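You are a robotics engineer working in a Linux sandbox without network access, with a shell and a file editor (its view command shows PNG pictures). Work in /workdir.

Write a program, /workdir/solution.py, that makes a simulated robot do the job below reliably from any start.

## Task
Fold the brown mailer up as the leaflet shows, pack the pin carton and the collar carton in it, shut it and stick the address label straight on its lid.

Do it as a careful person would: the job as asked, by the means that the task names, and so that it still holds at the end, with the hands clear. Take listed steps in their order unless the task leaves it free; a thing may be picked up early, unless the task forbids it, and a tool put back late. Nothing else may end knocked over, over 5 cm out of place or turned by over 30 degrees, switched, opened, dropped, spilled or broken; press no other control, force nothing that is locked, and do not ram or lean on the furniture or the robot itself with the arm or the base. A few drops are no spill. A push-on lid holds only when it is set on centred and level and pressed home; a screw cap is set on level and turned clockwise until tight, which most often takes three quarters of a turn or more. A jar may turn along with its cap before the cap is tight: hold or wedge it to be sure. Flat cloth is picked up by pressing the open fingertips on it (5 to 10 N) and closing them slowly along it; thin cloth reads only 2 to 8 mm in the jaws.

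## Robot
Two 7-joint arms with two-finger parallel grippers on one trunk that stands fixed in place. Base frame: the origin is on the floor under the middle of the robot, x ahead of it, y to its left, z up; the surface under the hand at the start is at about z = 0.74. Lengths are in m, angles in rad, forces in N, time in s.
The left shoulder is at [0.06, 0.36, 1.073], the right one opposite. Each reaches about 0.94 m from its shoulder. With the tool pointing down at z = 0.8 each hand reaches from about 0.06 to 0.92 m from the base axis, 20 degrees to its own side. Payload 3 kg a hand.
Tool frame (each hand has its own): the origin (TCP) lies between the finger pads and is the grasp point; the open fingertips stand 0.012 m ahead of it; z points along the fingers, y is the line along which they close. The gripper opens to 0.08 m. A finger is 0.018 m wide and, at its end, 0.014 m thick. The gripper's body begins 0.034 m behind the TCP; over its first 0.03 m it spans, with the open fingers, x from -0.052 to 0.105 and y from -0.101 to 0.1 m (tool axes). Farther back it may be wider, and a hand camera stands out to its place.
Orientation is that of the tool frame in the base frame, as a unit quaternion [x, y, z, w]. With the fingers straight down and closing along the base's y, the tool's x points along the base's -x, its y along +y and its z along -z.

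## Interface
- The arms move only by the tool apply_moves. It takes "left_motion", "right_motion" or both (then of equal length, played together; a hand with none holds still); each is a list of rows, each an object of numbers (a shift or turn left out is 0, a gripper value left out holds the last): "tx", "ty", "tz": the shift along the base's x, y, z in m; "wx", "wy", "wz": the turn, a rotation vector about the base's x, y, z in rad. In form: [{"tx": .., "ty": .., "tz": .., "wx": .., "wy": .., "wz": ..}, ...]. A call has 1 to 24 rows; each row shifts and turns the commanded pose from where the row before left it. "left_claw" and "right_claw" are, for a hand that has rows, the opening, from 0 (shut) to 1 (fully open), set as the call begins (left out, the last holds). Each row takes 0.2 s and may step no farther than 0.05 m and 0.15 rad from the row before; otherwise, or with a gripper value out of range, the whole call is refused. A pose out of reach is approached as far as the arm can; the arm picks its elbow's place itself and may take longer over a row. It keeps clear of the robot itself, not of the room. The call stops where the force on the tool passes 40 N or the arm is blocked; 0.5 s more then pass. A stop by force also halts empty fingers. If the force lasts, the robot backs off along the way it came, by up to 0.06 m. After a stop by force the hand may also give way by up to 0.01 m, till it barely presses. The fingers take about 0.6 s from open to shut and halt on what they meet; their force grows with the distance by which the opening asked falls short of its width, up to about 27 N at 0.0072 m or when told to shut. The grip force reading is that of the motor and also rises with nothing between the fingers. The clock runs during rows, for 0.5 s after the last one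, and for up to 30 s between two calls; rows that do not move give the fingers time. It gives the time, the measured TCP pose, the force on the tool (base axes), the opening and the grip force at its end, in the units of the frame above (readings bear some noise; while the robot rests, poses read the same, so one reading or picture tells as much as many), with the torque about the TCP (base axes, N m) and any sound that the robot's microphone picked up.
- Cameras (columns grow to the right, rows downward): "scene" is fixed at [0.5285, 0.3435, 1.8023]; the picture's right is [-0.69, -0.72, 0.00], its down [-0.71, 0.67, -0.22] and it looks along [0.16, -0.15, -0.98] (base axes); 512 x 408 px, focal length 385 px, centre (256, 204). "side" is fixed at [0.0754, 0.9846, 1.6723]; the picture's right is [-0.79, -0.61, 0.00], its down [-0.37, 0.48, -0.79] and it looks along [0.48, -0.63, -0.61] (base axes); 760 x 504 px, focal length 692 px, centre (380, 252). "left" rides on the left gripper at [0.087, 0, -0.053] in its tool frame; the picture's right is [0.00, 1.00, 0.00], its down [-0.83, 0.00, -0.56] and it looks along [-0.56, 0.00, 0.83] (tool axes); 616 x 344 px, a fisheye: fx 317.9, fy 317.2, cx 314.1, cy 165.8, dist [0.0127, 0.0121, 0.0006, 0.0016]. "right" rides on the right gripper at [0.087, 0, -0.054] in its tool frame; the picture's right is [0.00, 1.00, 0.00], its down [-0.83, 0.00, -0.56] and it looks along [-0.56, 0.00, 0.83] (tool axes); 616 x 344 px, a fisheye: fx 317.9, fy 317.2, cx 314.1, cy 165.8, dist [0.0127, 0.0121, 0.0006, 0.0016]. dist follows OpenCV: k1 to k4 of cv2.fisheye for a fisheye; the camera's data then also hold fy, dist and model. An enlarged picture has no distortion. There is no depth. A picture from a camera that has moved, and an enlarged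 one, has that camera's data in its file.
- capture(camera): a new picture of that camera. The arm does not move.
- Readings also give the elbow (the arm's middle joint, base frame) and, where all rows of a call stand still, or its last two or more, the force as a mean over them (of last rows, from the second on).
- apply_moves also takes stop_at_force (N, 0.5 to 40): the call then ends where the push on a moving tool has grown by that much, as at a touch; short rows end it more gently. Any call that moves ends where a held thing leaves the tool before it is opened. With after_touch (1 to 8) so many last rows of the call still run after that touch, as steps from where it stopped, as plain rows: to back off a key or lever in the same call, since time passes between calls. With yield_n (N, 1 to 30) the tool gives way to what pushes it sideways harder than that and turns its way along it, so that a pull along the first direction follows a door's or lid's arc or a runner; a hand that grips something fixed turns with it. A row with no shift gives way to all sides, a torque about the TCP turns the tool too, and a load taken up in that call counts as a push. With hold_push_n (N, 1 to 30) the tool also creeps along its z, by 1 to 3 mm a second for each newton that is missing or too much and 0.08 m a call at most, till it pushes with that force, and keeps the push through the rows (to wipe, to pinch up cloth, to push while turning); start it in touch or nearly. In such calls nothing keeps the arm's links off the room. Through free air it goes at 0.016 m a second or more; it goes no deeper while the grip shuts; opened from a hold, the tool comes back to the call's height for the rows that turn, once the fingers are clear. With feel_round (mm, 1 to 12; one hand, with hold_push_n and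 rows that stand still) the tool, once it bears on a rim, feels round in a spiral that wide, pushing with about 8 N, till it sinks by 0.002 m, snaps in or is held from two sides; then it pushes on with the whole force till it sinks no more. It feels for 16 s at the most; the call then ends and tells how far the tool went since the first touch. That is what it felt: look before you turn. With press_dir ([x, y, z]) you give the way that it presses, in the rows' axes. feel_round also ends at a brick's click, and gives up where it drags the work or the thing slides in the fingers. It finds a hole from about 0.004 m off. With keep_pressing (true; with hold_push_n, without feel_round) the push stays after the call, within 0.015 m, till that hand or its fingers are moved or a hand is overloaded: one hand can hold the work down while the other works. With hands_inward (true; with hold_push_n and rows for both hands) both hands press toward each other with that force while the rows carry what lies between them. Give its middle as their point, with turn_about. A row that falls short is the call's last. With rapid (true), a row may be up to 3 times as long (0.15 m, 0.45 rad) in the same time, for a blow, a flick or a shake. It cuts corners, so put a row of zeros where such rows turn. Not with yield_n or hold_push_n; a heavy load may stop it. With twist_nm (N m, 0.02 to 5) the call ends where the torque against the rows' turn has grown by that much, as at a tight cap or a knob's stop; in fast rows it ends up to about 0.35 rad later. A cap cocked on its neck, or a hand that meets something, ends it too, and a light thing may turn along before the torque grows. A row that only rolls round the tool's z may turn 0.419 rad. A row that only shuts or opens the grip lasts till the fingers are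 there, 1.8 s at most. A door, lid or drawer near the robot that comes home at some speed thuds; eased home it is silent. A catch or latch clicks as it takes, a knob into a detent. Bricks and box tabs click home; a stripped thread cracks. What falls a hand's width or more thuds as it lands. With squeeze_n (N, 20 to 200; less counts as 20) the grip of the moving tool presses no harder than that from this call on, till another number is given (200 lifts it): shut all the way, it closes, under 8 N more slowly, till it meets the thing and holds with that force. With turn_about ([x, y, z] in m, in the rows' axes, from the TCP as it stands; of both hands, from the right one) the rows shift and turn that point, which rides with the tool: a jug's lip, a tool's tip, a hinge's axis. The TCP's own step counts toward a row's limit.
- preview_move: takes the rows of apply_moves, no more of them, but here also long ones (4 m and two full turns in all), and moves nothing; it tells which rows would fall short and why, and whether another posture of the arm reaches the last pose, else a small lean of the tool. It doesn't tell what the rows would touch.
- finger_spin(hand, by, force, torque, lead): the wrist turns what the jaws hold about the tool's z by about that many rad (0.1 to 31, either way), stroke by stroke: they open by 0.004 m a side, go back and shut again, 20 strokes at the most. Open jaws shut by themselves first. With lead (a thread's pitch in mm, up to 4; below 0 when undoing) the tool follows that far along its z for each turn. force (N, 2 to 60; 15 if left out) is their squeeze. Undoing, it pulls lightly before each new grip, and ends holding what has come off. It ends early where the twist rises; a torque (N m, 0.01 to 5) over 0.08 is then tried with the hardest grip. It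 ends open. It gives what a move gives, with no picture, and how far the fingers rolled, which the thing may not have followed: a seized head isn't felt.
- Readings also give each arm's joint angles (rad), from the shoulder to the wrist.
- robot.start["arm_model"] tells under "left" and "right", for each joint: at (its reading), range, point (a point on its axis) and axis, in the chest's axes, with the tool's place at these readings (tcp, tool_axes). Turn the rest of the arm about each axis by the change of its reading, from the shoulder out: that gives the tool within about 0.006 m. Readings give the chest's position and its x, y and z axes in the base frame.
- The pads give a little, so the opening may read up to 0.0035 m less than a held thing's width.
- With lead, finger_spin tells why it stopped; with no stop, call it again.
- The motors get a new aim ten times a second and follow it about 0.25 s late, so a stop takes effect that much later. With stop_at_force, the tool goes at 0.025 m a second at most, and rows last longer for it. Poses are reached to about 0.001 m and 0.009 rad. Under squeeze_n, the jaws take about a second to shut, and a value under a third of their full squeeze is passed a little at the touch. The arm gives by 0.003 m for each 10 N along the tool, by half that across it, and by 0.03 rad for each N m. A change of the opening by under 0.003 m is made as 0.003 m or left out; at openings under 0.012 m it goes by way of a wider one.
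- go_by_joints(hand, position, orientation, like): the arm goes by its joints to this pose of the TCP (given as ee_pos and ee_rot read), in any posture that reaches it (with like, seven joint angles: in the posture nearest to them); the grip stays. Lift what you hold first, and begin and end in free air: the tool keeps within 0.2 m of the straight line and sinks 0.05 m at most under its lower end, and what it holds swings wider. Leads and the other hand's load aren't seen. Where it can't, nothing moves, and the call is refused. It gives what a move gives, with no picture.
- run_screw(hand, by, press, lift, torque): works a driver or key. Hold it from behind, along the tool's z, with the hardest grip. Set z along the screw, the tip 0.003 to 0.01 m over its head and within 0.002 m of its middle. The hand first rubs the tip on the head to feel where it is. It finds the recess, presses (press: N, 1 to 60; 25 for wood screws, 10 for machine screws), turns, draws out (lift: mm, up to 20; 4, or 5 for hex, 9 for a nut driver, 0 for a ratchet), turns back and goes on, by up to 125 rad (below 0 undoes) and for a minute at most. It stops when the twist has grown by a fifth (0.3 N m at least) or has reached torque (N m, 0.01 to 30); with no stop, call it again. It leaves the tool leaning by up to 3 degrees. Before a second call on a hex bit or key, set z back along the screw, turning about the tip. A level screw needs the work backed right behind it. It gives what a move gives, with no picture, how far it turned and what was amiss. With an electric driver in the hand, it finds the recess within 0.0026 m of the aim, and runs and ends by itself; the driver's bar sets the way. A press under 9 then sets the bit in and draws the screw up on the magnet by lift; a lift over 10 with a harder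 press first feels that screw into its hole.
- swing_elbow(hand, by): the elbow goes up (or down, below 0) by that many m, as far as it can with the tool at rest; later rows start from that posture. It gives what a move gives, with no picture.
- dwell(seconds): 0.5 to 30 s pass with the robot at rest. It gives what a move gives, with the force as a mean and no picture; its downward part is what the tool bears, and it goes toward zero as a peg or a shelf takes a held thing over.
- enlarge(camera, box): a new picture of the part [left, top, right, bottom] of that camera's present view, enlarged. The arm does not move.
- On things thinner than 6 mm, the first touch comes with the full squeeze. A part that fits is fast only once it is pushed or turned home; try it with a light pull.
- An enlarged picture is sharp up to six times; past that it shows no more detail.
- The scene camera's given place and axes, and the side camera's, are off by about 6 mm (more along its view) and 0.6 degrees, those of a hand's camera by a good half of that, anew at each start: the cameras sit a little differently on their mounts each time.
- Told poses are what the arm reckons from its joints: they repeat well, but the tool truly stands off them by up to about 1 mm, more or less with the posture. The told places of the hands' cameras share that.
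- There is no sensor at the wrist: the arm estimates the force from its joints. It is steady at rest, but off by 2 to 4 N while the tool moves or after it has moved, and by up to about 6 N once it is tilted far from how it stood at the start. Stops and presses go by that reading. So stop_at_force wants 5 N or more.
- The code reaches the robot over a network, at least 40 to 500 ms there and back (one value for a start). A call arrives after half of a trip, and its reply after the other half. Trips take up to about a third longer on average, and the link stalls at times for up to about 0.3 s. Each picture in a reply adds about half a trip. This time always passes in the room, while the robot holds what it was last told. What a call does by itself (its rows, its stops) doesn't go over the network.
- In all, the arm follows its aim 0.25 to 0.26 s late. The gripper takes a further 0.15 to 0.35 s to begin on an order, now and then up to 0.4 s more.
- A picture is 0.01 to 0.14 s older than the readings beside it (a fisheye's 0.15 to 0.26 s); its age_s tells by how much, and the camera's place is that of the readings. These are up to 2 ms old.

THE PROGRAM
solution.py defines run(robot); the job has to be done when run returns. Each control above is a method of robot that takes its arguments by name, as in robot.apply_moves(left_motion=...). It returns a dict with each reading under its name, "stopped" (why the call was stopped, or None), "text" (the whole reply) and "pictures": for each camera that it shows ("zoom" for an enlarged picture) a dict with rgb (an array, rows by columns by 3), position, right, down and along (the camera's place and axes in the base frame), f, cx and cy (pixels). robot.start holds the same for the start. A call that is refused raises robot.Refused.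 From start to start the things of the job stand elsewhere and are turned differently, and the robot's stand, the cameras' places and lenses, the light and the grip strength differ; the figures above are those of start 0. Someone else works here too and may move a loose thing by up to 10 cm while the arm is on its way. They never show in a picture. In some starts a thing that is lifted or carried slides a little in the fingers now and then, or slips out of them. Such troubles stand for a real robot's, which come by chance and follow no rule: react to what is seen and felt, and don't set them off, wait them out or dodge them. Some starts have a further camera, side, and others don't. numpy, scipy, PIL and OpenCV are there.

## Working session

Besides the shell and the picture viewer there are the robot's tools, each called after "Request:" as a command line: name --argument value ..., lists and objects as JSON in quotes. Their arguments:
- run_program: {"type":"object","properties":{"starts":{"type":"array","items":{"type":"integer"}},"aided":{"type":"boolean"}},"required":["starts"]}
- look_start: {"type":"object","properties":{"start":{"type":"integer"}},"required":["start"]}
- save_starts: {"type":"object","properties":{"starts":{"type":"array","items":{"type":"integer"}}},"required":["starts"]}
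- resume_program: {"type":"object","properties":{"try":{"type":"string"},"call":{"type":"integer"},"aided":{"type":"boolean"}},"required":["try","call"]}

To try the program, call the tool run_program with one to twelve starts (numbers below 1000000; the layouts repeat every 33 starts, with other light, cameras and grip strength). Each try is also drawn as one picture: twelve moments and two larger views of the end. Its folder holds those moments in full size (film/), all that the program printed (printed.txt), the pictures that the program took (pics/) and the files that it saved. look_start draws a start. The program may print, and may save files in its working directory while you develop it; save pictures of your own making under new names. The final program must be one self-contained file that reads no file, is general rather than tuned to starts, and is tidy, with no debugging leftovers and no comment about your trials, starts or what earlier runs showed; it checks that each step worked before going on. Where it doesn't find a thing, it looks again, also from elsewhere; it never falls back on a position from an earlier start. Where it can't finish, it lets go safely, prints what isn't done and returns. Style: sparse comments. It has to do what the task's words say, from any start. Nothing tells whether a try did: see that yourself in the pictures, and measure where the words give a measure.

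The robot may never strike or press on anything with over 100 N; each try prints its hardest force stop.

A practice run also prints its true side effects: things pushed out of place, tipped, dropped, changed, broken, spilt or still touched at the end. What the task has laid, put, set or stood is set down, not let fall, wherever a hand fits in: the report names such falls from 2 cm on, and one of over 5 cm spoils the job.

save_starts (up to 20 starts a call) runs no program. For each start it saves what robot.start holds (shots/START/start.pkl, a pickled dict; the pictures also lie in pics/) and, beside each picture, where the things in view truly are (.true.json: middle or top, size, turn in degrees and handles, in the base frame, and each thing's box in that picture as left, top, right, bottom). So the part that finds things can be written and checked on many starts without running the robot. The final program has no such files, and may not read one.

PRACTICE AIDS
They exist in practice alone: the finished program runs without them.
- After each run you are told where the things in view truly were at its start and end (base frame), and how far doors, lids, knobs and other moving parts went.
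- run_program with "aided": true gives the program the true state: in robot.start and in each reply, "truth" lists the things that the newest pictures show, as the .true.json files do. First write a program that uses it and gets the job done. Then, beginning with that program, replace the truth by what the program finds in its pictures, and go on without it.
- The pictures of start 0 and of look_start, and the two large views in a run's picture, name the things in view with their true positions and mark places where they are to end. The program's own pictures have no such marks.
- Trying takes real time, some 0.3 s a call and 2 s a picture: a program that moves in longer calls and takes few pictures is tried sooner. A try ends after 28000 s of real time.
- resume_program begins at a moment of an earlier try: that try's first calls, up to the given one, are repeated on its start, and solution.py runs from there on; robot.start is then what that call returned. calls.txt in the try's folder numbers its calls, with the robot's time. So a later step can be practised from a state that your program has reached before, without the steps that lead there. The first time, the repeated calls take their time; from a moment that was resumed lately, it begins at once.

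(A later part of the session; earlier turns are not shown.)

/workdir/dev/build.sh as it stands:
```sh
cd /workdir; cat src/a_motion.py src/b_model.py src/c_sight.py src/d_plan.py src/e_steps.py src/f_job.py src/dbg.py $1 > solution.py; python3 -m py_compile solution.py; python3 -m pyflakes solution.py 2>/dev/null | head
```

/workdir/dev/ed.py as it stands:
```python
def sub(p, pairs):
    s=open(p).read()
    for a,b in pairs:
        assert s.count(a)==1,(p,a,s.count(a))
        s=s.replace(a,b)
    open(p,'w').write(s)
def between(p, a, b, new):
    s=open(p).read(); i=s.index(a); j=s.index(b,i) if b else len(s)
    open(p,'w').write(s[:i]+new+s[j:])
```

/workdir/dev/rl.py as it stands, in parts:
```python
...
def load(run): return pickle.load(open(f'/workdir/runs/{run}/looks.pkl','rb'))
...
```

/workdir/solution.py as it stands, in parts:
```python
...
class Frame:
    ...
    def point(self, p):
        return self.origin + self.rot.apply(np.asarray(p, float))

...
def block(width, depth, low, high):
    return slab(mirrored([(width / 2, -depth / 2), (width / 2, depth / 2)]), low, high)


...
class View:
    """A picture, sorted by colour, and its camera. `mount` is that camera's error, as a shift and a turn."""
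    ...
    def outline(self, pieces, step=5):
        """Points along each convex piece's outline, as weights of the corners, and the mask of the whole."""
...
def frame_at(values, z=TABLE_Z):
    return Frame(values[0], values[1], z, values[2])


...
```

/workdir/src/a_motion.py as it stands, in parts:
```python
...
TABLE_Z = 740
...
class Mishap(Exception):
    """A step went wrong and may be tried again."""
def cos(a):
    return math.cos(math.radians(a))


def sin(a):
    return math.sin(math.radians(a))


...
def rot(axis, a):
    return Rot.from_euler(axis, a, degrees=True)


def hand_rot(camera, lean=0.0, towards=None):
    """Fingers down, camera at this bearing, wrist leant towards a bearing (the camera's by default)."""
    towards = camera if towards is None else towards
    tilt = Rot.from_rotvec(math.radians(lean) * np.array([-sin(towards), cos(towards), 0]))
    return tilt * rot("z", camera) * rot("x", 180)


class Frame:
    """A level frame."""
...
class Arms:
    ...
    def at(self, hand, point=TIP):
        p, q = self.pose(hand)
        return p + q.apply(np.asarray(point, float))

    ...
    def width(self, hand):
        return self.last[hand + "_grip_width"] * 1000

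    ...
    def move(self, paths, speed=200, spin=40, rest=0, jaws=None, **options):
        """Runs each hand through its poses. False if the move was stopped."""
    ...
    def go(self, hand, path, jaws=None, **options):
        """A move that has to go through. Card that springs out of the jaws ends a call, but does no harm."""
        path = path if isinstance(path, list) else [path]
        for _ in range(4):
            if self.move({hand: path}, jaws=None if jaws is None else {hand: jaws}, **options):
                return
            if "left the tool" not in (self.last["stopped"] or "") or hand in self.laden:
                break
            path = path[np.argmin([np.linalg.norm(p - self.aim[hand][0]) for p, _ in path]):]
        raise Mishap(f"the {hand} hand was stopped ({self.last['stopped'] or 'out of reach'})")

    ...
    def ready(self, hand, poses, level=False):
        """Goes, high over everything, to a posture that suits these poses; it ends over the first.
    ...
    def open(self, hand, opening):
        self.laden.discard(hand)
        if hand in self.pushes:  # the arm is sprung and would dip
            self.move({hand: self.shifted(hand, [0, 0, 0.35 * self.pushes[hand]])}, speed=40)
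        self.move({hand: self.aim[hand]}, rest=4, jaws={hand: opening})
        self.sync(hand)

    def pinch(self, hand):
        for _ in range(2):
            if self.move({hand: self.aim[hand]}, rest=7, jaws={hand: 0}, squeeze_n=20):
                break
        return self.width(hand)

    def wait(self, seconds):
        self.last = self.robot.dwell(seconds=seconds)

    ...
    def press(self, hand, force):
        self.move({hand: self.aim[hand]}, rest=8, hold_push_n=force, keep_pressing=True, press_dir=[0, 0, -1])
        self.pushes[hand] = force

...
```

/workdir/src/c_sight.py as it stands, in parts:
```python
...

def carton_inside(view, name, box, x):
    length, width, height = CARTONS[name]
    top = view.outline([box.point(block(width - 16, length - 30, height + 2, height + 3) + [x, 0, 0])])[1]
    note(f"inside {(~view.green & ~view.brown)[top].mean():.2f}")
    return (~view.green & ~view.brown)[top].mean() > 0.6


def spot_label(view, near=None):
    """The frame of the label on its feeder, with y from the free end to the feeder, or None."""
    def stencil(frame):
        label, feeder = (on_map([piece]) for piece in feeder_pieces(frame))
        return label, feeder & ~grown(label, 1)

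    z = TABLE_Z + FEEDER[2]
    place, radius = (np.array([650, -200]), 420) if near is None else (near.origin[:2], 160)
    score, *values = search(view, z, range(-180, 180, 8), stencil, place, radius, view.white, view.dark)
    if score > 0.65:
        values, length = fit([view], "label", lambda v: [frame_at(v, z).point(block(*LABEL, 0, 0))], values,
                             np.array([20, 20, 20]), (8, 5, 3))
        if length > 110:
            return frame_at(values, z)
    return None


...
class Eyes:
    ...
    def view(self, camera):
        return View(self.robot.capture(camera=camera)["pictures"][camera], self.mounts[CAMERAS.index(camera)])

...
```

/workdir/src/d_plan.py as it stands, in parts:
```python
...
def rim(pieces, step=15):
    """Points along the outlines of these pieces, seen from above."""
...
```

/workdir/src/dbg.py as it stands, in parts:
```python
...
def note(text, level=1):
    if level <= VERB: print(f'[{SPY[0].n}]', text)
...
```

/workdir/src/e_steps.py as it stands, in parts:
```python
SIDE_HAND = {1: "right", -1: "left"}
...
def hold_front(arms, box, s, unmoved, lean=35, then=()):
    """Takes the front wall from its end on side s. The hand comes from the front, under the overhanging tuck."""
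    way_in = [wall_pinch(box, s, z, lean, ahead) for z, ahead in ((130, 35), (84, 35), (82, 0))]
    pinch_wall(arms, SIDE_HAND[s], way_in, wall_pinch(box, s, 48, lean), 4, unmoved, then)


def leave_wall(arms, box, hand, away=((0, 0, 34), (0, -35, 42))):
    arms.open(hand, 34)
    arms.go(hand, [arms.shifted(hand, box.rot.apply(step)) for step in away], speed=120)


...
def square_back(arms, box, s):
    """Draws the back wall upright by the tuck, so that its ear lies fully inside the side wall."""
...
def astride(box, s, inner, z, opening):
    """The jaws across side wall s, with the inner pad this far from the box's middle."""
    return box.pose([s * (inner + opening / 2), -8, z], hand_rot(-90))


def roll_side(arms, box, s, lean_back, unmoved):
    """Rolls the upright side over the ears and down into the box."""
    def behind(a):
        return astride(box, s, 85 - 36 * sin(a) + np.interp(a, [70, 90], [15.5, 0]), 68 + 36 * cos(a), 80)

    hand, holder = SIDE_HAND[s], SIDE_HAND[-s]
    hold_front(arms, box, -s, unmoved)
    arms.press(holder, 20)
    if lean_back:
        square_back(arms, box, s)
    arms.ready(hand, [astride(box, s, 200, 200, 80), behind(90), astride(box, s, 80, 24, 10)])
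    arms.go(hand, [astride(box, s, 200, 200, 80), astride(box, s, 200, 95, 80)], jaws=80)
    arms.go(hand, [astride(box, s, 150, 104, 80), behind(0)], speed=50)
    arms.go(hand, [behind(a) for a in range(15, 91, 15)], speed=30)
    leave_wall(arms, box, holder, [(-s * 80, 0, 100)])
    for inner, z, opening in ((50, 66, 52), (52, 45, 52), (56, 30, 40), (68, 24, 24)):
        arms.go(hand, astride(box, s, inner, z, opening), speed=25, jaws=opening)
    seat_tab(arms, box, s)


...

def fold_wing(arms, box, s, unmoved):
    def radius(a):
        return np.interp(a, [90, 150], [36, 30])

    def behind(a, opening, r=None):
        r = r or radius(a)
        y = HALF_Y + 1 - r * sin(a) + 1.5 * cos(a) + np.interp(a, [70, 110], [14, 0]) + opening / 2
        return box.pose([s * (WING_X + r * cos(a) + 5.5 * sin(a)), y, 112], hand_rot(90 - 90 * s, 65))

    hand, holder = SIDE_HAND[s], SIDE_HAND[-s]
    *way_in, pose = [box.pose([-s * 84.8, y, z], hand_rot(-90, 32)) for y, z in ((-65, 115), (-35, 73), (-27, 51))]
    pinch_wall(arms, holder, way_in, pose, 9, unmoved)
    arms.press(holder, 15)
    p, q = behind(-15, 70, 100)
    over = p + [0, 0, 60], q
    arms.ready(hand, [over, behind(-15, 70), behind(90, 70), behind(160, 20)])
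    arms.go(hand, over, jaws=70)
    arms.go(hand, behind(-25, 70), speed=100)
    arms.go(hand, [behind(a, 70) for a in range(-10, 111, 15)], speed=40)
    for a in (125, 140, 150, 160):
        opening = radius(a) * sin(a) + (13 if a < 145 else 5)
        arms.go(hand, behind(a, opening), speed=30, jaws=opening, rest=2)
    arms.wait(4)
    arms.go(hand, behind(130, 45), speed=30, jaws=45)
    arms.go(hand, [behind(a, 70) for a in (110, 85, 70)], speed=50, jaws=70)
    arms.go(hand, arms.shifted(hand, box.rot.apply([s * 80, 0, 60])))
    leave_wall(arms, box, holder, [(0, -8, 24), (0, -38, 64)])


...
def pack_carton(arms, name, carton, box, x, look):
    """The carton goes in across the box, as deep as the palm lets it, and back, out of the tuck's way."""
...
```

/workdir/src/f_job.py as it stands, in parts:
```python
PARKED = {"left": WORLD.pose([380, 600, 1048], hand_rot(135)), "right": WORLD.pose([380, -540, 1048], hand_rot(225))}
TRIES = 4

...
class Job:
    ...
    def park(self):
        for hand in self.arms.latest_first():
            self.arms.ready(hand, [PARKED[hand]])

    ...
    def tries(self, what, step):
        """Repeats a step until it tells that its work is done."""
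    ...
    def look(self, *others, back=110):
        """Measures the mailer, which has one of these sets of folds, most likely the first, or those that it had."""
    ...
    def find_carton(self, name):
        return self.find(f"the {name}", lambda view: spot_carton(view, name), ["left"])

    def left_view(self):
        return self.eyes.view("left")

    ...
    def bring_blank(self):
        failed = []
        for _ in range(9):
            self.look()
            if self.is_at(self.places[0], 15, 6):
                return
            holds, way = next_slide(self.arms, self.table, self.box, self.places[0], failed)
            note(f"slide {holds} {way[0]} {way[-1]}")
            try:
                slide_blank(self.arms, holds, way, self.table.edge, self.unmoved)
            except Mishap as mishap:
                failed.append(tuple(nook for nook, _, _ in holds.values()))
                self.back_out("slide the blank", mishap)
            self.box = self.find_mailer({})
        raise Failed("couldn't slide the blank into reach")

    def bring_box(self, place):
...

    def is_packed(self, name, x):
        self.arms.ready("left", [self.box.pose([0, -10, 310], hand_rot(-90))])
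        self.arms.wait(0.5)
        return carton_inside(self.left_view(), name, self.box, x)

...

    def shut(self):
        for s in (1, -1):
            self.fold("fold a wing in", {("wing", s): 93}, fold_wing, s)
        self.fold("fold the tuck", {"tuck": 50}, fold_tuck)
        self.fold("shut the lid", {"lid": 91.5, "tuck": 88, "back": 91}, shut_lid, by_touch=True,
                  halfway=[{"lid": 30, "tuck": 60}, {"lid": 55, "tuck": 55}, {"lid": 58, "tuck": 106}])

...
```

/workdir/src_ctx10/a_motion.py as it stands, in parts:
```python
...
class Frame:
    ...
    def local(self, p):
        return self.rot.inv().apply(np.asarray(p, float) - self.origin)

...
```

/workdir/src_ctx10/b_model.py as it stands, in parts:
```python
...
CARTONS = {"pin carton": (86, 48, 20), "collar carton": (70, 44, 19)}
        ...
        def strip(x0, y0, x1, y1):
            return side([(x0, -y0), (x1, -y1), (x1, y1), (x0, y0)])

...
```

Request:
resume_program --try "069_start100" --call 341 --aided true

```text
start 100: the program ran to its end; ended at 834 s after 51 calls; force stops 1, the hardest at 44 N; side effects: pk box flap is still touched; picture: runs/072_start100/film.png
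truly, at the start (base frame, m): brown mailer middle [0.5, -0.035, 0.741], turned 119.0 degrees; pin carton middle [0.412, 0.279, 0.75], turned -164.0 degrees; brown mailer inside top [0.497, -0.037, 0.743], turned 119.0 degrees; collar carton middle [0.696, 0.303, 0.749], turned -18.0 degrees; address label middle [0.436, -0.372, 0.815], turned -86.0 degrees; brown mailer left back ear middle [0.481, -0.169, 0.741], turned to 0.0 degrees (shut 90.0, open 0.0); brown mailer left wall top middle [0.575, -0.171, 0.741], turned to -0.0 degrees (shut 90.0, open 0.0); brown mailer left outer wall middle [0.558, -0.14, 0.741], turned to -0.0 degrees (shut 90.0, open 0.0); brown mailer left inner wall middle [0.592, -0.2, 0.741], turned to -0.0 degrees (shut 90.0, open 0.0); brown mailer left lid wing middle [0.405, -0.202, 0.741], turned to 0.0 degrees (shut 90.0, open 0.0); label feeder middle [0.481, -0.369, 0.777], turned -86.0 degrees; brown mailer back wall middle [0.428, -0.075, 0.741], turned to -0.0 degrees (shut 90.0, open 0.0); brown mailer left front ear middle [0.624, -0.09, 0.741], turned to -0.0 degrees (shut 90.0, open 0.0); brown mailer lid middle [0.356, -0.115, 0.741], turned to -0.0 degrees (shut 90.0, open 0.0); brown mailer front wall middle [0.573, 0.005, 0.741], turned to 0.0 degrees (shut 90.0, open 0.0); brown mailer right inner wall middle [0.409, 0.13, 0.741], turned to -0.0 degrees (shut 90.0, open 0.0)
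truly, at the end (base frame, m): brown mailer middle [0.563, 0.082, 0.743], turned -89.0 degrees; pin carton middle [0.617, 0.565, 0.75], turned -180.0 degrees; brown mailer inside top [0.567, 0.082, 0.744], turned -89.0 degrees; collar carton middle [0.482, 0.563, 0.749], turned 0.0 degrees; address label middle [0.436, -0.372, 0.815], turned -86.0 degrees; brown mailer right lid wing middle [0.618, -0.017, 0.854], turned to 0.1 degrees (shut 90.0, open 0.0); brown mailer right wall top middle [0.565, -0.003, 0.806], turned to 94.1 degrees (shut 90.0, open 0.0); brown mailer right inner wall middle [0.564, 0.001, 0.775], turned to 85.2 degrees (shut 90.0, open 0.0); brown mailer right outer wall middle [0.564, -0.007, 0.775], turned to 89.6 degrees (shut 90.0, open 0.0); brown mailer lid middle [0.617, 0.083, 0.854], turned to 3.6 degrees (shut 90.0, open 0.0); brown mailer tuck flap middle [0.607, 0.082, 0.93], turned to 19.5 degrees (shut 90.0, open 0.0); brown mailer right back ear middle [0.594, -0.003, 0.773], turned to 89.4 degrees (shut 90.0, open 0.0); brown mailer left lid wing middle [0.616, 0.183, 0.854], turned to 0.0 degrees (shut 90.0, open 0.0); brown mailer left front ear middle [0.533, 0.168, 0.774], turned to 86.8 degrees (shut 90.0, open 0.0); brown mailer front wall middle [0.512, 0.081, 0.776], turned to 89.6 degrees (shut 90.0, open 0.0); brown mailer back wall middle [0.616, 0.083, 0.773], turned to 88.5 degrees (shut 90.0, open 0.0)
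truly, parts that move: brown mailer left back ear turns from 90 (shut) to 0 (open) degrees: 0 at the start, 0 to 85.1 on the way, 85.1 at the end; brown mailer left wall top turns from 90 (shut) to 0 (open) degrees: -0 at the start, -0 to -0 on the way, -0 at the end; brown mailer left outer wall turns from 90 (shut) to 0 (open) degrees: -0 at the start, -0 to -0 on the way, -0 at the end; brown mailer left inner wall turns from 90 (shut) to 0 (open) degrees: -0 at the start, -0 to -0 on the way, -0 at the end; brown mailer left lid wing turns from 90 (shut) to 0 (open) degrees: 0 at the start, 0 to 0 on the way, 0 at the end; brown mailer back wall turns from 90 (shut) to 0 (open) degrees: -0 at the start, -0 to 88.5 on the way, 88.5 at the end; brown mailer left front ear turns from 90 (shut) to 0 (open) degrees: -0 at the start, -0 to 86.9 on the way, 86.8 at the end; brown mailer lid turns from 90 (shut) to 0 (open) degrees: -0 at the start, -0 to 4.9 on the way, 3.6 at the end
```

```bash
cd /workdir && R=runs/072_start100; grep -v '^\.$\|^ *$' $R/printed.txt | cut -c1-260
```

```text
[1] survey t=800 blank [558.  81. -90.] err [ 0.4 -1.1 -0.2] cartons [([-202.9, -284.2,   16. ]), ([ 217.1, -257.8,  -18.7])] edge 302.0 places [([480.,  60.]), ([560.,  80.])] room 63 24
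ft_grip_width: 0.0338
left_grasp_force: 0.0
left_joint angles: [1.852, -0.534, -1.742, 2.576, 0.197, 0.424, -1.684]
left_elbow: [0.1861, 0.5039, 1.3378]
right_ee_pos: [0.5511, -0.0033, 0.7741]
right_ee_rot: [-0.003, 1.0, 0.0, 0.007]
right_contact_force: [-8.6, -6.1, 30.7]
right_mean force: [-8.91, -6.29, 31.15]
right_ft_torque: [0.06, -0.06, 0.12]
right_grip_width: 0.0094
right_grasp_force: 26.3
right_joint angles: [0.483, 0.66, 0.14, 1.974, -0.19, 0.51, 0.752]
right_elbow: [0.2831, -0.23, 1.273]
right joints allow a turn about the tool's z of: [2.094, -4.887]
chest position: [-0.0007, -0.0001, 1.0732]
chest axes: [[1.0, 0.0, 0.0008], [0.0, 1.0, 0.0001], [-0.0008, -0.0001, 1.0]]
heard: click
[5] start L e[0 0 0] F[-1 -1 -1] w34 R e[0 0 0] F[6 -9 31] w9 M [-1 -0 1] 0 t0 bw=88 fw=90 lfe=87 lid=5 rbe=90 rfe=90 riw=95 row=90 rwt=85
[84.2 -6.9 22.1]
[10] b L e[-0 0 -0] F[-1 -1 -1] w34 R e[-2 0 -7] F[0 -2 17] w14 M [-1 -0 1] 0 t0 bw=88 fw=90 lfe=87 lid=4 rbe=90 rfe=90 riw=86 row=90 rwt=94
[83.1 -7.6 19.4]
[15] c L e[-0 0 -0] F[-1 -1 -1] w34 R e[-1 1 -7] F[1 -1 17] w9 M [-1 1 2] 0 t1 bw=88 fw=90 lbe=85 lfe=87 lid=4 rbe=89 rfe=89 riw=86 row=90 rwt=94
[84.3 -7.3 19.3]
[20] d L e[-0 0 -0] F[-1 -1 -1] w34 R e[-1 1 -7] F[1 -1 17] w9 M [-1 1 2] 0 t0 bw=88 fw=90 lbe=85 lfe=87 lid=4 rbe=89 rfe=89 riw=86 row=90 rwt=94
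[84.1 -7.3 19.3]
[25] z17 L e[0 -0 0] F[-1 -1 -1] w34 R e[-1 1 2] F[6 -8 36] w9 M [-1 1 2] 0 t0 bw=88 fw=90 lbe=85 lfe=87 lid=4 rbe=90 rfe=90 riw=86 row=90 rwt=94
[83.8 -7.2 19.3]
[26]   STOPPED ['run'] stopped in row 3 (right hand): the force on the tool passed its limit at 44 N (the readings are from after the
[30] z12 L e[-0 1 -0] F[-2 -0 -1] w34 R e[0 0 0] F[1 -2 4] w9 M [-1 2 2] 0 t0 bw=88 fw=90 lbe=85 lfe=87 lid=4 rbe=89 rfe=89 riw=86 row=90 rwt=94
[84.3 -5.5 19.3]
[35] z8 L e[-0 0 -0] F[-2 -0 -1] w34 R e[-1 2 12] F[4 -5 26] w9 M [-2 2 2] 0 t0 bw=88 fw=90 lbe=85 lfe=87 lid=4 rbe=90 rfe=90 riw=86 row=90 rwt=94
[83.5 -6.1 19.5]
[40] z4 L e[-0 -0 -0] F[-2 -0 -1] w34 R e[-2 2 16] F[4 -7 33] w9 M [-2 3 2] 0 t1 bw=88 fw=90 lbe=85 lfe=87 lid=4 rbe=90 rfe=90 riw=86 row=90 rwt=94
[83.3 -5.9 19.5]
[45] open L e[-0 0 -0] F[-2 -0 -1] w34 R e[-1 2 6] F[-1 0 12] w40 M [-2 2 2] 0 t0 bw=88 fw=90 lbe=85 lfe=87 lid=4 rbe=89 rfe=89 riw=85 row=90 rwt=94
[83.5 -5.9 19.6]
[50] up L e[-0 0 -0] F[-1 -0 -0] w34 R e[-0 -1 -1] F[1 1 1] w40 M [-1 5 3] 1 t2 bw=88 fw=90 lbe=85 lfe=87 lid=4 rbe=89 rfe=89 riw=85 row=90 rwt=94 tf=20
[ 84.7  -9.4 128.8]
[51] end address label [ 452. -135.   75.] yaw 3.0 tilt 0
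[51] end pin carton [-482.   62.   10.] yaw -91.0 tilt 0
[51] end collar carton [-482.  -73.    9.] yaw 89.0 tilt 0
[51] bw=88 fw=90 lbe=85 lfe=87 lid=4 rbe=89 rfe=89 riw=85 row=90 rwt=94 tf=20
[51] end t=832
```

```bash
cd /workdir && cat > dev/seat.py <<'EOF'
import glob, re, sys
for f in sorted(glob.glob('/workdir/runs/0[4-9]*/printed.txt')):
    if int(f.split('/')[-2][:3]) < int(sys.argv[1]): continue
    last = None; out = []; click = None; k = 0
    for l in open(f):
        m = re.match(r'\[(\d+)\]', l)
        if not m: continue
        n = int(m.group(1))
        if 'look t' in l: last = n; click = None
        if 'heard: click' in l: click = n
        if l.strip().endswith('] roll a side wall in') and last: out.append(f"{n - last}{'' if click else '!'}")
    if out: print(f.split('/')[-2], *out, end=' | ')
EOF
python3 dev/seat.py 50
```

```text
050_start30 30 24 | 050_start9 34 34 | 054_start1 35 28 | 054_start13 30 29 | 054_start17 30 31 | 054_start20 30 30 | 054_start22 37 30 | 054_start8 30 23 | 055_start1 36 28 | 055_start13 30 23 | 055_start16 44! 5! 28 | 055_start20 30 23 | 055_start24 32 29 | 059_start12 31 25 | 059_start16 31 24 | 059_start2 31 25 | 059_start28 31 25 | 059_start32 31 26 | 059_start6 35 32 | 060_start1 32 25 | 060_start10 31 25 | 060_start11 31 25 | 060_start14 32 25 | 060_start15 32 26 | 060_start18 31 26 | 060_start27 32 25 | 060_start3 35 35 | 060_start4 32 25 | 060_start5 31 26 | 063_start0 31 24 | 063_start14 32 27 | 063_start15 32 26 | 063_start18 31 24 | 063_start19 32 25 | 063_start21 31 26 | 063_start23 31 26 | 063_start25 31 25 | 063_start27 31 25 | 063_start5 32 26 | 063_start7 31 | 065_start12 32 26 | 065_start17 32 26 | 065_start21 33 27 | 065_start22 32 26 | 065_start23 33 26 | 065_start26 32 26 | 065_start29 32 27 | 065_start31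 33 27 | 065_start7 32 26 | 065_start8 32 26 | 065_start9 33 26 | 067_start35 33 27 | 067_start39 33 27 | 067_start46 32 26 | 067_start49 32 26 | 067_start50 32 26 | 067_start53 32 26 | 067_start55 33 27 | 067_start57 33 25 | 067_start61 35 26 | 067_start62 32 26 | 067_start63 33 27 | 067_start65 32 26 | 069_start100 51! 26! 26! 27! | 069_start103 31 26 | 069_start110 32 26 | 069_start113 33 26 | 069_start114 32 26 | 069_start118 33 27 | 
```

```bash
cd /workdir && grep -H "left the tool" runs/0[4-7]*/printed.txt | grep -v "seat_tab\|shut_lid\|While" | sed 's/runs\///; s/\/printed.txt//; s/: the held.*//; s/STOPPED//; s/stopped in//' ; grep -H "slid?" runs/0[4-7]*/printed.txt | awk '$3<0.9 || $4>3 || $4<-3 || $5>3 || $5<-3' | sed 's/runs\///; s/\/printed.txt//'; grep -c "slid?" runs/0[4-7]*/printed.txt | awk -F: '{s+=$2} END {print s, "carries checked"}'; grep -H "isn't held\|slipped out" runs/0[4-7]*/printed.txt | sed 's/runs\///; s/\/printed.txt//'
```

```text
049_start1:[33]    ['fetch_carton']  row 5 (left hand)
049_start9:[62]    ['fetch_carton']  row 9 (left hand)
050_start30:[427]    ['fetch_carton']  row 4 (left hand)
050_start30:[449]    ['fetch_carton']  row 5 (left hand)
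050_start9:[34]    ['fetch_carton']  row 6 (left hand)
054_start20:[35]    ['fetch_carton']  row 11 (left hand)
054_start20:[476]    ['fetch_carton']  row 7 (left hand)
055_start24:[48]    ['fetch_carton']  row 5 (left hand)
059_start1:[55]    ['fetch_carton']  row 13 (left hand)
059_start16:[34]    ['fetch_carton']  row 5 (left hand)
059_start32:[460]    ['fetch_carton']  row 7 (left hand)
059_start6:[55]    ['fetch_carton']  row 9 (left hand)
060_start15:[48]    ['fetch_carton']  row 12 (left hand)
060_start15:[59]    ['fetch_carton']  row 7 (left hand)
060_start27:[462]    ['fetch_carton']  row 9 (left hand)
063_start14:[52]    ['set_down']  row 14 (left hand)
063_start14:[479]    ['pack_carton']  row 11 (left hand)
063_start19:[70]    ['set_down']  row 4 (left hand)
065_start9:[49]    ['set_down']  row 12 (left hand)
067_start50:[405]    ['pack_carton']  row 12 (left hand)
067_start55:[35]    ['set_down']  row 17 (left hand)
067_start62:[48]    ['set_down']  row 9 (left hand)
067_start62:[59]    ['set_down']  row 6 (left hand)
069_start103:[470]    ['pack_carton']  row 24 (left hand)
063_start18:[565] slid? 0.89 0 0
063_start25:[457] slid? 0.88 0 0
065_start17:[408] slid? 0.89 0 0
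065_start17:[439] slid? 0.82 0 0
065_start21:[469] slid? 0.87 0 0
065_start23:[440] slid? 0.88 0 0
065_start26:[462] slid? 0.88 0 0
065_start7:[463] slid? 0.81 0 0
065_start8:[448] slid? 0.81 0 -1
067_start50:[461] slid? 0.88 0 0
067_start61:[502] slid? 0.87 0 0
067_start62:[489] slid? 0.86 0 -1
069_start110:[558] slid? 0.87 0 -1
75 carries checked
```

```bash
cd /workdir && grep -v '^\.$\|^ *$' runs/069_start113/printed.txt | tail -14 | cut -c1-220; grep -H "grip (" runs/06[3-9]*/printed.txt | sed 's/runs\///; s/\/printed.txt:\[[0-9]*\] label//; s/  */ /g'; grep -H "pinch'\] stopped" runs/0[5-7]*/printed.txt | cut -c1-130
```

```text
[648] shut the lid
[655]   look t=1564 at [585. 204. -93.] err [-1.  -0.3 -0.6] misfit [0, 2261, 2649, 346, 4353] bw=91 fw=89 lbe=89 lfe=89 liw=88 llw=94 low=90 lwt=91 lid=92 rbe=90 rfe=89 riw=90 rlw=93 row=90 rwt=90 tf=88
[661] label [ 633.4 -189.1  -95.4] err [-0.6  0.9 -0.4] grip ('right', 0, 0)
[665] label again [ 0.1 -2.3 -0.8]
[667]   STOPPED ['pinch'] stopped in row 8 (right hand): the force on the tool passed its limit at 40 N (the readings are from after the
[674] glance [ 1.   1.  -0.2] 0.0
[677] label in hand [ 1.4  1.1 -0.3 33.1] 425
[713]   look t=1714 at [586. 203. -93.] err [-1.5 -0.7 -0.5] misfit [0] bw=91 fw=89 lbe=90 lfe=89 liw=88 llw=94 low=90 lwt=91 lid=92 rbe=90 rfe=89 riw=90 rlw=93 row=90 rwt=90 tf=88
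[716] label on lid [17.6  1.2  0.5]
[719] end address label [17.  1. 64.] yaw 0.0 tilt 3
[719] end pin carton [-27.   3.  13.] yaw -92.0 tilt 0
[719] end collar carton [28.  2. 12.] yaw 90.0 tilt 0
[719] bw=91 fw=89 lbe=90 lfe=89 liw=88 llw=94 low=90 lwt=91 lid=92 rbe=90 rfe=89 riw=90 rlw=93 row=90 rwt=90 tf=88
[719] end t=1724
063_start0 [ 631.3 -193.3 -96.8] err [ 0.3 -0.3 0.2] grip ('right', 0, 0)
063_start14 [ 633.8 -189.8 -94.8] err [-0.2 0.2 0.2] grip ('right', 0, 0)
063_start15 [ 632.6 -238.6 -76.1] err [-0.4 0.4 -0.1] grip ('left', 0, 1)
063_start18 [ 662.2 -328.6 -76. ] err [ 0.2 -0.6 0. ] grip ('right', -30, 0)
063_start19 [ 665.1 -297. -72.5] err [ 0.1 1. -0.5] grip ('right', -30, 0)
063_start21 [ 642.8 -320. -81.1] err [-0.2 1. -0.1] grip ('right', -30, 0)
063_start25 [ 730.2 -238.7 -101.6] err [-0.8 0.3 0.4] grip ('right', 0, 0)
063_start27 [ 636.5 -386.5 -101.2] err [-0.5 0.5 -0.2] grip ('right', -15, 0)
063_start5 [ 620.7 -197.6 -123.8] err [-0.3 1.4 0.2] grip ('right', 0, 0)
065_start12 [ 608.6 -271.6 -98. ] err [-0.4 0.4 -0. ] grip ('left', 0, 0)
065_start21 [ 642.6 -320.1 -80.9] err [-0.4 0.9 0.1] grip ('left', -15, 0)
065_start23 [ 638.3 -360.4 -114.5] err [1.3 0.6 0.5] grip ('right', 0, 0)
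065_start26 [ 762.3 -416.7 -82.1] err [-0.7 -0.7 -0.1] grip ('right', -30, 0)
065_start31 [ 623.3 -358.9 -81.4] err [-0.7 0.1 -0.4] grip ('right', -30, 0)
065_start7 [ 671. -373.2 -100.2] err [ 0. 0.8 -0.2] grip ('right', -15, 0)
065_start8 [ 575.2 -244.6 -89.9] err [-0.8 0.4 0.1] grip ('left', 0, 0)
065_start9 [ 569.4 -243.8 -79.2] err [ 1.4 0.2 -0.2] grip ('left', 0, 0)
067_start35 [ 785.6 -202. -61.3] err [-1.4 -2. -0.3] grip ('right', -30, 0)
067_start39 [ 674.5 -219.8 -88. ] err [-0.5 1.2 -0. ] grip ('right', -15, 0)
067_start46 [ 481.4 -362.7 -50.1] err [ 1.4 0.3 -0.1] grip ('right', 15, 1)
067_start49 [ 485.5 -217.5 -72.6] err [ 1.5 -1.5 0.4] grip ('right', -15, 1)
067_start50 [ 761.6 -334.1 -83. ] err [ 0.6 0.9 -0. ] grip ('right', -30, 0)
067_start53 [ 598.3 -353.2 -54.8] err [ 0.3 -0.2 0.2] grip ('right', 0, 1)
067_start55 [ 608.7 -155.4 -75.3] err [ 0.7 0.6 -0.3] grip ('right', -15, 0)
067_start57 [ 599.8 -252.8 -61.1] err [-1.2 0.2 -0.1] grip ('right', -42, 0)
067_start61 [ 515.9 -242.5 -101.7] err [0.9 0.5 0.3] grip ('left', 15, 0)
067_start62 [ 704.7 -221.3 -104.4] err [ 0.7 -0.3 -0.4] grip ('right', 0, 0)
067_start63 [ 644.7 -133.9 -74.2] err [ 0.7 0.1 -0.2] grip ('right', -15, 0)
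067_start65 [ 695.3 -352.9 -60.2] err [ 0.3 0.1 -0.2] grip ('right', 0, 0)
069_start110 [ 779.6 -236.6 -63.7] err [-0.4 -0.6 -0.7] grip ('right', -30, 0)
069_start113 [ 633.4 -189.1 -95.4] err [-0.6 0.9 -0.4] grip ('right', 0, 0)
069_start114 [ 633.8 -239.3 -76. ] err [0.8 0.7 0. ] grip ('left', 0, 0)
069_start118 [ 663.3 -298.5 -72.5] err [-1.7 -0.5 -0.5] grip ('right', -30, 0)
runs/054_start22/printed.txt:[619]   STOPPED ['pinch'] stopped in row 1 (right hand): the force on the tool passed its limit at 40
runs/069_start113/printed.txt:[667]   STOPPED ['pinch'] stopped in row 8 (right hand): the force on the tool passed its limit at 4
```

```bash
cd /workdir && cat > dev/inside.py <<'EOF'
import sys, glob, json, pickle, os
sys.path.insert(0, '/workdir')
import numpy as np
from PIL import Image
import importlib.util
spec = importlib.util.spec_from_file_location('S', '/workdir/solution.py'); S = importlib.util.module_from_spec(spec); spec.loader.exec_module(S)
for r in sorted(glob.glob('/workdir/runs/06[3579]_*')):
    if not os.path.exists(r + '/looks.pkl'): continue
    L = pickle.load(open(r + '/looks.pkl', 'rb'))
    boxes = [S.frame_at(l['result'][0]) for l in L if l['result'][2].get(('outer', -1)) == 90 and ('wing', 1) not in l['result'][2]]
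    out = []
    for f in sorted(glob.glob(r + '/pics/*_left.json')):
        p = json.load(open(f)); pos = 1000 * np.array(p['position'])
        d = [np.linalg.norm(b.local(pos) - [0, -97, 375]) for b in boxes]
        if d and min(d) < 5:
            box = boxes[int(np.argmin(d))]
            p['rgb'] = np.array(Image.open(f[:-5] + '.png').convert('RGB'))
            v = S.View(p, L[-1]['mounts'][1])
            floor = v.outline([box.point(S.block(146, 90, 20, 21))])[1]
            out.append(f"{(~v.green & ~v.brown)[floor].mean():.2f}/{v.blue[floor].mean():.3f}")
    print(r.split('/')[-1][:12].ljust(12), *out)
EOF
python3 dev/inside.py
```

```text
063_start0   0.00/0.000 0.33/0.000 0.33/0.000 0.63/0.080
063_start12 
063_start14  0.00/0.000 0.00/0.000 0.33/0.000 0.33/0.000 0.62/0.081
063_start15  0.00/0.000 0.00/0.000 0.33/0.000 0.33/0.000 0.61/0.091
063_start18  0.00/0.000 0.32/0.000 0.34/0.000 0.61/0.084
063_start19  0.00/0.000 0.32/0.000 0.32/0.000 0.62/0.093
063_start21  0.00/0.000 0.33/0.000 0.33/0.000 0.63/0.078
063_start23  0.00/0.000 0.34/0.000 0.34/0.000 0.63/0.105
063_start25  0.00/0.000 0.33/0.000 0.33/0.000 0.62/0.074
063_start27  0.00/0.000 0.32/0.000 0.32/0.000 0.61/0.081
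063_start5   0.00/0.000 0.32/0.000 0.33/0.000 0.63/0.065
063_start7  
065_start12  0.00/0.000 0.32/0.000 0.32/0.000 0.61/0.073
065_start17  0.00/0.000 0.34/0.000 0.34/0.000 0.64/0.069
065_start21  0.00/0.000 0.33/0.000 0.33/0.000 0.64/0.080
065_start22  0.00/0.000 0.33/0.000 0.33/0.000 0.62/0.091
065_start23  0.00/0.000 0.32/0.000 0.34/0.000 0.61/0.102
065_start26  0.00/0.000 0.33/0.000 0.33/0.000 0.64/0.095
065_start29  0.00/0.000 0.34/0.000 0.34/0.000 0.65/0.082
065_start30 
065_start31  0.00/0.000 0.32/0.000 0.32/0.000 0.61/0.084
065_start7   0.00/0.000 0.33/0.000 0.33/0.000 0.63/0.105
065_start8   0.00/0.000 0.33/0.000 0.32/0.000 0.63/0.086
065_start9   0.00/0.000 0.32/0.000 0.33/0.000 0.61/0.079
067_start35  0.00/0.000 0.33/0.000 0.33/0.000 0.62/0.105
067_start39  0.00/0.000 0.34/0.000 0.34/0.000 0.64/0.096
067_start46  0.00/0.000 0.33/0.000 0.33/0.000 0.62/0.101
067_start49  0.00/0.000 0.33/0.000 0.33/0.000 0.63/0.094
067_start50  0.00/0.000 0.00/0.000 0.33/0.000 0.32/0.000 0.61/0.082
067_start53  0.00/0.000 0.33/0.000 0.33/0.000 0.62/0.103
067_start55  0.00/0.000 0.34/0.000 0.33/0.000 0.63/0.093
067_start57  0.00/0.000 0.32/0.000 0.33/0.000 0.61/0.083
067_start61  0.00/0.000 0.33/0.000 0.33/0.000 0.63/0.089
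067_start62  0.00/0.000 0.33/0.000 0.33/0.000 0.63/0.106
067_start63  0.00/0.000 0.33/0.000 0.33/0.000 0.63/0.095
067_start65  0.00/0.000 0.33/0.000 0.33/0.000 0.62/0.062
069_start100
069_start103 0.00/0.000 0.33/0.000 0.32/0.000 0.32/0.000 0.32/0.000 0.32/0.000
069_start110 0.00/0.000 0.32/0.000 0.33/0.000 0.62/0.071
069_start113 0.00/0.000 0.32/0.000 0.32/0.000 0.61/0.074
069_start114 0.00/0.000 0.33/0.000 0.32/0.000 0.62/0.098
069_start118 0.00/0.000 0.32/0.000 0.33/0.000 0.62/0.084
```

```bash
cd /workdir && python3 - <<'EOF'
import sys; sys.path.insert(0,'dev')
from ed import sub, between
sub('src/a_motion.py', [('''            if "left the tool" not in (self.last["stopped"] or "") or hand in self.laden:
                break
''', '''            if "left the tool" not in (self.last["stopped"] or ""):
                break
            if hand in self.laden:
                raise Mishap(f"it slipped out of the {hand} hand")
'''), ('''        raise Mishap(f"the {hand} hand was stopped ({self.last['stopped'] or 'out of reach'})")''',
'''        raise Mishap(f"the {hand} hand " + ("was stopped" if self.last["stopped"] else "fell short"))''')])
between('src/c_sight.py', 'def carton_inside(', 'def spot_label(', '''def carton_inside(view, name, box):
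    """The pin carton goes in first; the collar carton is told from it by its blue rim."""
    inside = view.outline([box.point(block(146, 90, 20, 21))])[1]
    note(f"inside {(~view.green & ~view.brown)[inside].mean():.2f} {view.blue[inside].mean():.3f}")
    if name == "collar carton":
        return view.blue[inside].mean() > 0.025
    return (~view.green & ~view.brown)[inside].mean() > 0.18


''')
between('src/e_steps.py', 'def roll_side(', 'def fold_wing(', '''def tip_side(arms, box, s):
    def behind(a):
        return astride(box, s, 85 - 36 * sin(a) + np.interp(a, [70, 90], [15.5, 0]), 68 + 36 * cos(a), 80)

    hand = SIDE_HAND[s]
    arms.ready(hand, [astride(box, s, 200, 200, 80), behind(90), astride(box, s, 80, 24, 10)])
    arms.go(hand, [astride(box, s, 200, 200, 80), astride(box, s, 200, 95, 80)], jaws=80)
    arms.go(hand, [astride(box, s, 150, 104, 80), behind(0)], speed=50)
    arms.go(hand, [behind(a) for a in range(15, 91, 15)], speed=30)


def regain_side(arms, box, s):
    """For a side that has sprung back half rolled: one finger sets it upright, the other comes down on top."""
    def pose(out, z, opening, lean):
        return box.pose([s * out, -8, z], hand_rot(-90, lean, 90 - 90 * s), (0, -s * opening / 2, 12))

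    hand = SIDE_HAND[s]
    arms.ready(hand, [pose(200, 150, 80, 35), pose(165, 33, 80, 35), astride(box, s, 80, 24, 10)])
    arms.go(hand, [pose(200, 150, 80, 35), pose(165, 33, 80, 35)], speed=100, jaws=80)
    arms.go(hand, [pose(120, 38, 80, 35), pose(91, 46, 80, 35)], speed=30)
    arms.go(hand, pose(91, 46, 54, 35), jaws=54, rest=3)
    arms.go(hand, pose(94, 46, 54, 8), spin=15)


def roll_side(arms, box, s, lean_back, unmoved):
    """Rolls the upright side over the ears and down into the box."""
    hand, holder, half_rolled = SIDE_HAND[s], SIDE_HAND[-s], ("top", s) in box.folds
    hold_front(arms, box, -s, unmoved)
    arms.press(holder, 20)
    if lean_back:
        square_back(arms, box, s)
    (regain_side if half_rolled else tip_side)(arms, box, s)
    leave_wall(arms, box, holder, [(-s * 80, 0, 100)])
    for inner, z, opening in ((50, 66, 52), (52, 45, 52), (56, 30, 40), (68, 24, 24))[half_rolled:]:
        arms.go(hand, astride(box, s, inner, z, opening), speed=25, jaws=opening)
    seat_tab(arms, box, s)


def seat_tab(arms, box, s):
    """Squeezes the two layers together and pushes the inner one down until its tab clicks into the slot."""
    hand, clicks = SIDE_HAND[s], arms.clicks
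    arms.go(hand, astride(box, s, 72, 26, 19), speed=25, jaws=19, rest=1)
    for force in (31, 35, 40, 40):
        arms.go(hand, astride(box, s, 77.8, 26, 14), speed=20, jaws=14, rest=3, squeeze_n=200)
        arms.go(hand, astride(box, s, 80, 26, 10), speed=20, jaws=0, rest=7)
        for _ in range(4):
            if arms.width(hand) > 11.5:
                arms.wait(2)
        arms.pinch(hand)
        for z in (17, 12, 8, 5, 2, -1, -4):
            through = arms.move({hand: astride(box, s, 80, z, 10)}, speed=10, rest=2)
            note(f"   seat {z} {arms.force(hand)[2]:.0f} {arms.at(hand)[2] - TABLE_Z:.1f} w{arms.width(hand):.1f}")
            if arms.clicks > clicks or not through or arms.force(hand)[2] > force:
                break
        if arms.clicks > clicks:
            break
    arms.go(hand, astride(box, s, 65, 14, 40), speed=20, jaws=40, rest=2)
    arms.go(hand, astride(box, s, 65, 130, 40))


''')
between('src/f_job.py', '    def is_packed(', '    def shut(self)', '''    def is_packed(self, name):
        self.arms.ready("left", [self.box.pose([0, -10, 310], hand_rot(-90))])
        self.arms.wait(0.5)
        return carton_inside(self.left_view(), name, self.box)

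    def make_room(self, carton):
        """Draws the box away from a carton that lies too near it for the hand."""
        x, y, _ = self.box.rot.inv().apply(carton.origin - self.box.origin)
        if math.hypot(x, y) < 222:
            self.bring_box(Frame(*self.box.point([-np.sign(x) * min(265 - abs(x), 160), 0, 0]), self.box.yaw))

    def pack(self):
        def step(name, x):
            self.look()
            if not self.is_packed(name):
                self.park()
                carton = self.find_carton(name)
                self.make_room(carton)
                pack_carton(self.arms, name, carton, self.box, x, self.left_view)
            return self.is_packed(name)

        for name, x in zip(CARTONS, (-24, 28)):
            self.bring_box(self.places[1])
            self.tries(f"pack the {name}", lambda: step(name, x))
        self.look()
        self.bring_box(self.places[1])

''')
sub('src/f_job.py', [('TRIES = 4', 'TRIES = 6'), ('for _ in range(9):', 'for _ in range(14):')])
EOF
python3 dev/mkres.py 069_start100 329 'box = job.box; s = 1; hand = "right"
leave_wall(A, box, "left", [(-s * 80, 0, 100)])
for inner, z, opening in ((50, 66, 52), (52, 45, 52), (56, 30, 40), (68, 24, 24)):
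    A.go(hand, astride(box, s, inner, z, opening), speed=25, jaws=opening)
A.go(hand, astride(box, s, 72, 26, 19), speed=25, jaws=19, rest=1)
A.go(hand, astride(box, s, 77.8, 26, 14), speed=20, jaws=14, rest=3, squeeze_n=200)
A.go(hand, astride(box, s, 80, 26, 10), speed=20, jaws=0, rest=7); A.wait(20)
A.go(hand, astride(box, s, 65, 24, 40), speed=20, jaws=40, rest=2); A.go(hand, astride(box, s, 65, 130, 40))
half = {("outer", s): 44, ("top", s): 53, ("inner", s): 58}
job.look({**job.folds, **half})
go = A.go; k = [0]
def spy(h, *a, **kw):
    go(h, *a, **kw)
    if h == "right": k[0] += 1; snap(A, "side", "tmp"); snap(A, "right", "tmp"); rep(A, job.box, f"go{k[0]}"); zoom(A, "side", box.point([70, 0, 40]), 150, f"z{k[0]:02d}")
A.go = spy
job.fold("roll a side wall in", {("outer", s): 90, ("top", s): 91, ("inner", s): 88, "back": 89}, roll_side, s, s == 1, halfway=[half], clicks=1)'; bash dev/build.sh dev/x.py
```

```text
(no output)
```

Request:
resume_program --try "069_start100" --call 329 --aided true

```text
start 100: the program ran to its end; ended at 941 s after 112 calls; force stops 0; side effects: none; picture: runs/073_start100/film.png
truly, at the start (base frame, m): brown mailer middle [0.5, -0.035, 0.741], turned 119.0 degrees; pin carton middle [0.412, 0.279, 0.75], turned -164.0 degrees; brown mailer inside top [0.497, -0.037, 0.743], turned 119.0 degrees; collar carton middle [0.696, 0.303, 0.749], turned -18.0 degrees; address label middle [0.436, -0.372, 0.815], turned -86.0 degrees; brown mailer left back ear middle [0.481, -0.169, 0.741], turned to 0.0 degrees (shut 90.0, open 0.0); brown mailer left wall top middle [0.575, -0.171, 0.741], turned to -0.0 degrees (shut 90.0, open 0.0); brown mailer left outer wall middle [0.558, -0.14, 0.741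], turned to -0.0 degrees (shut 90.0, open 0.0); brown mailer left inner wall middle [0.592, -0.2, 0.741], turned to -0.0 degrees (shut 90.0, open 0.0); brown mailer left lid wing middle [0.405, -0.202, 0.741], turned to 0.0 degrees (shut 90.0, open 0.0); label feeder middle [0.481, -0.369, 0.777], turned -86.0 degrees; brown mailer back wall middle [0.428, -0.075, 0.741], turned to -0.0 degrees (shut 90.0, open 0.0); brown mailer left front ear middle [0.624, -0.09, 0.741], turned to -0.0 degrees (shut 90.0, open 0.0); brown mailer lid middle [0.356, -0.115, 0.741], turned to -0.0 degrees (shut 90.0, open 0.0); brown mailer front wall middle [0.573, 0.005, 0.741], turned to 0.0 degrees (shut 90.0, open 0.0); brown mailer right inner wall middle [0.409, 0.13, 0.741], turned to -0.0 degrees (shut 90.0, open 0.0)
truly, at the end (base frame, m): brown mailer middle [0.563, 0.086, 0.741], turned -88.0 degrees; pin carton middle [0.617, 0.565, 0.75], turned -180.0 degrees; brown mailer inside top [0.567, 0.086, 0.743], turned -88.0 degrees; collar carton middle [0.482, 0.563, 0.749], turned 0.0 degrees; address label middle [0.436, -0.372, 0.815], turned -86.0 degrees; brown mailer left lid wing middle [0.611, 0.187, 0.854], turned to 0.0 degrees (shut 90.0, open 0.0); label feeder middle [0.481, -0.369, 0.777], turned -86.0 degrees; brown mailer right lid wing middle [0.618, -0.013, 0.854], turned to 0.1 degrees (shut 90.0, open 0.0); brown mailer right wall top middle [0.566, 0.001, 0.804], turned to 92.0 degrees (shut 90.0, open 0.0); brown mailer left inner wall middle [0.557, 0.274, 0.743], turned to 0.4 degrees (shut 90.0, open 0.0); brown mailer tuck flap middle [0.601, 0.087, 0.93], turned to 19.7 degrees (shut 90.0, open 0.0); brown mailer left wall top middle [0.558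, 0.241, 0.742], turned to 0.5 degrees (shut 90.0, open 0.0); brown mailer left front ear middle [0.531, 0.171, 0.772], turned to 86.5 degrees (shut 90.0, open 0.0); brown mailer right outer wall middle [0.566, -0.003, 0.773], turned to 89.5 degrees (shut 90.0, open 0.0); brown mailer right inner wall middle [0.566, 0.004, 0.774], turned to 87.3 degrees (shut 90.0, open 0.0); brown mailer left outer wall middle [0.559, 0.206, 0.742], turned to 0.3 degrees (shut 90.0, open 0.0)
truly, parts that move: brown mailer left back ear turns from 90 (shut) to 0 (open) degrees: 0 at the start, 0 to 85.4 on the way, 84.8 at the end; brown mailer left wall top turns from 90 (shut) to 0 (open) degrees: -0 at the start, -0 to 0.7 on the way, 0.5 at the end; brown mailer left outer wall turns from 90 (shut) to 0 (open) degrees: -0 at the start, -0 to 0.5 on the way, 0.3 at the end; brown mailer left inner wall turns from 90 (shut) to 0 (open) degrees: -0 at the start, -0 to 0.5 on the way, 0.4 at the end; brown mailer left lid wing turns from 90 (shut) to 0 (open) degrees: 0 at the start, 0 to 0 on the way, 0 at the end; brown mailer back wall turns from 90 (shut) to 0 (open) degrees: -0 at the start, -0 to 88.3 on the way, 88.2 at the end; brown mailer left front ear turns from 90 (shut) to 0 (open) degrees: -0 at the start, -0 to 87.2 on the way, 86.5 at the end; brown mailer lid turns from 90 (shut) to 0 (open) degrees: -0 at the start, -0 to 7 on the way, 4.6 at the end
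```

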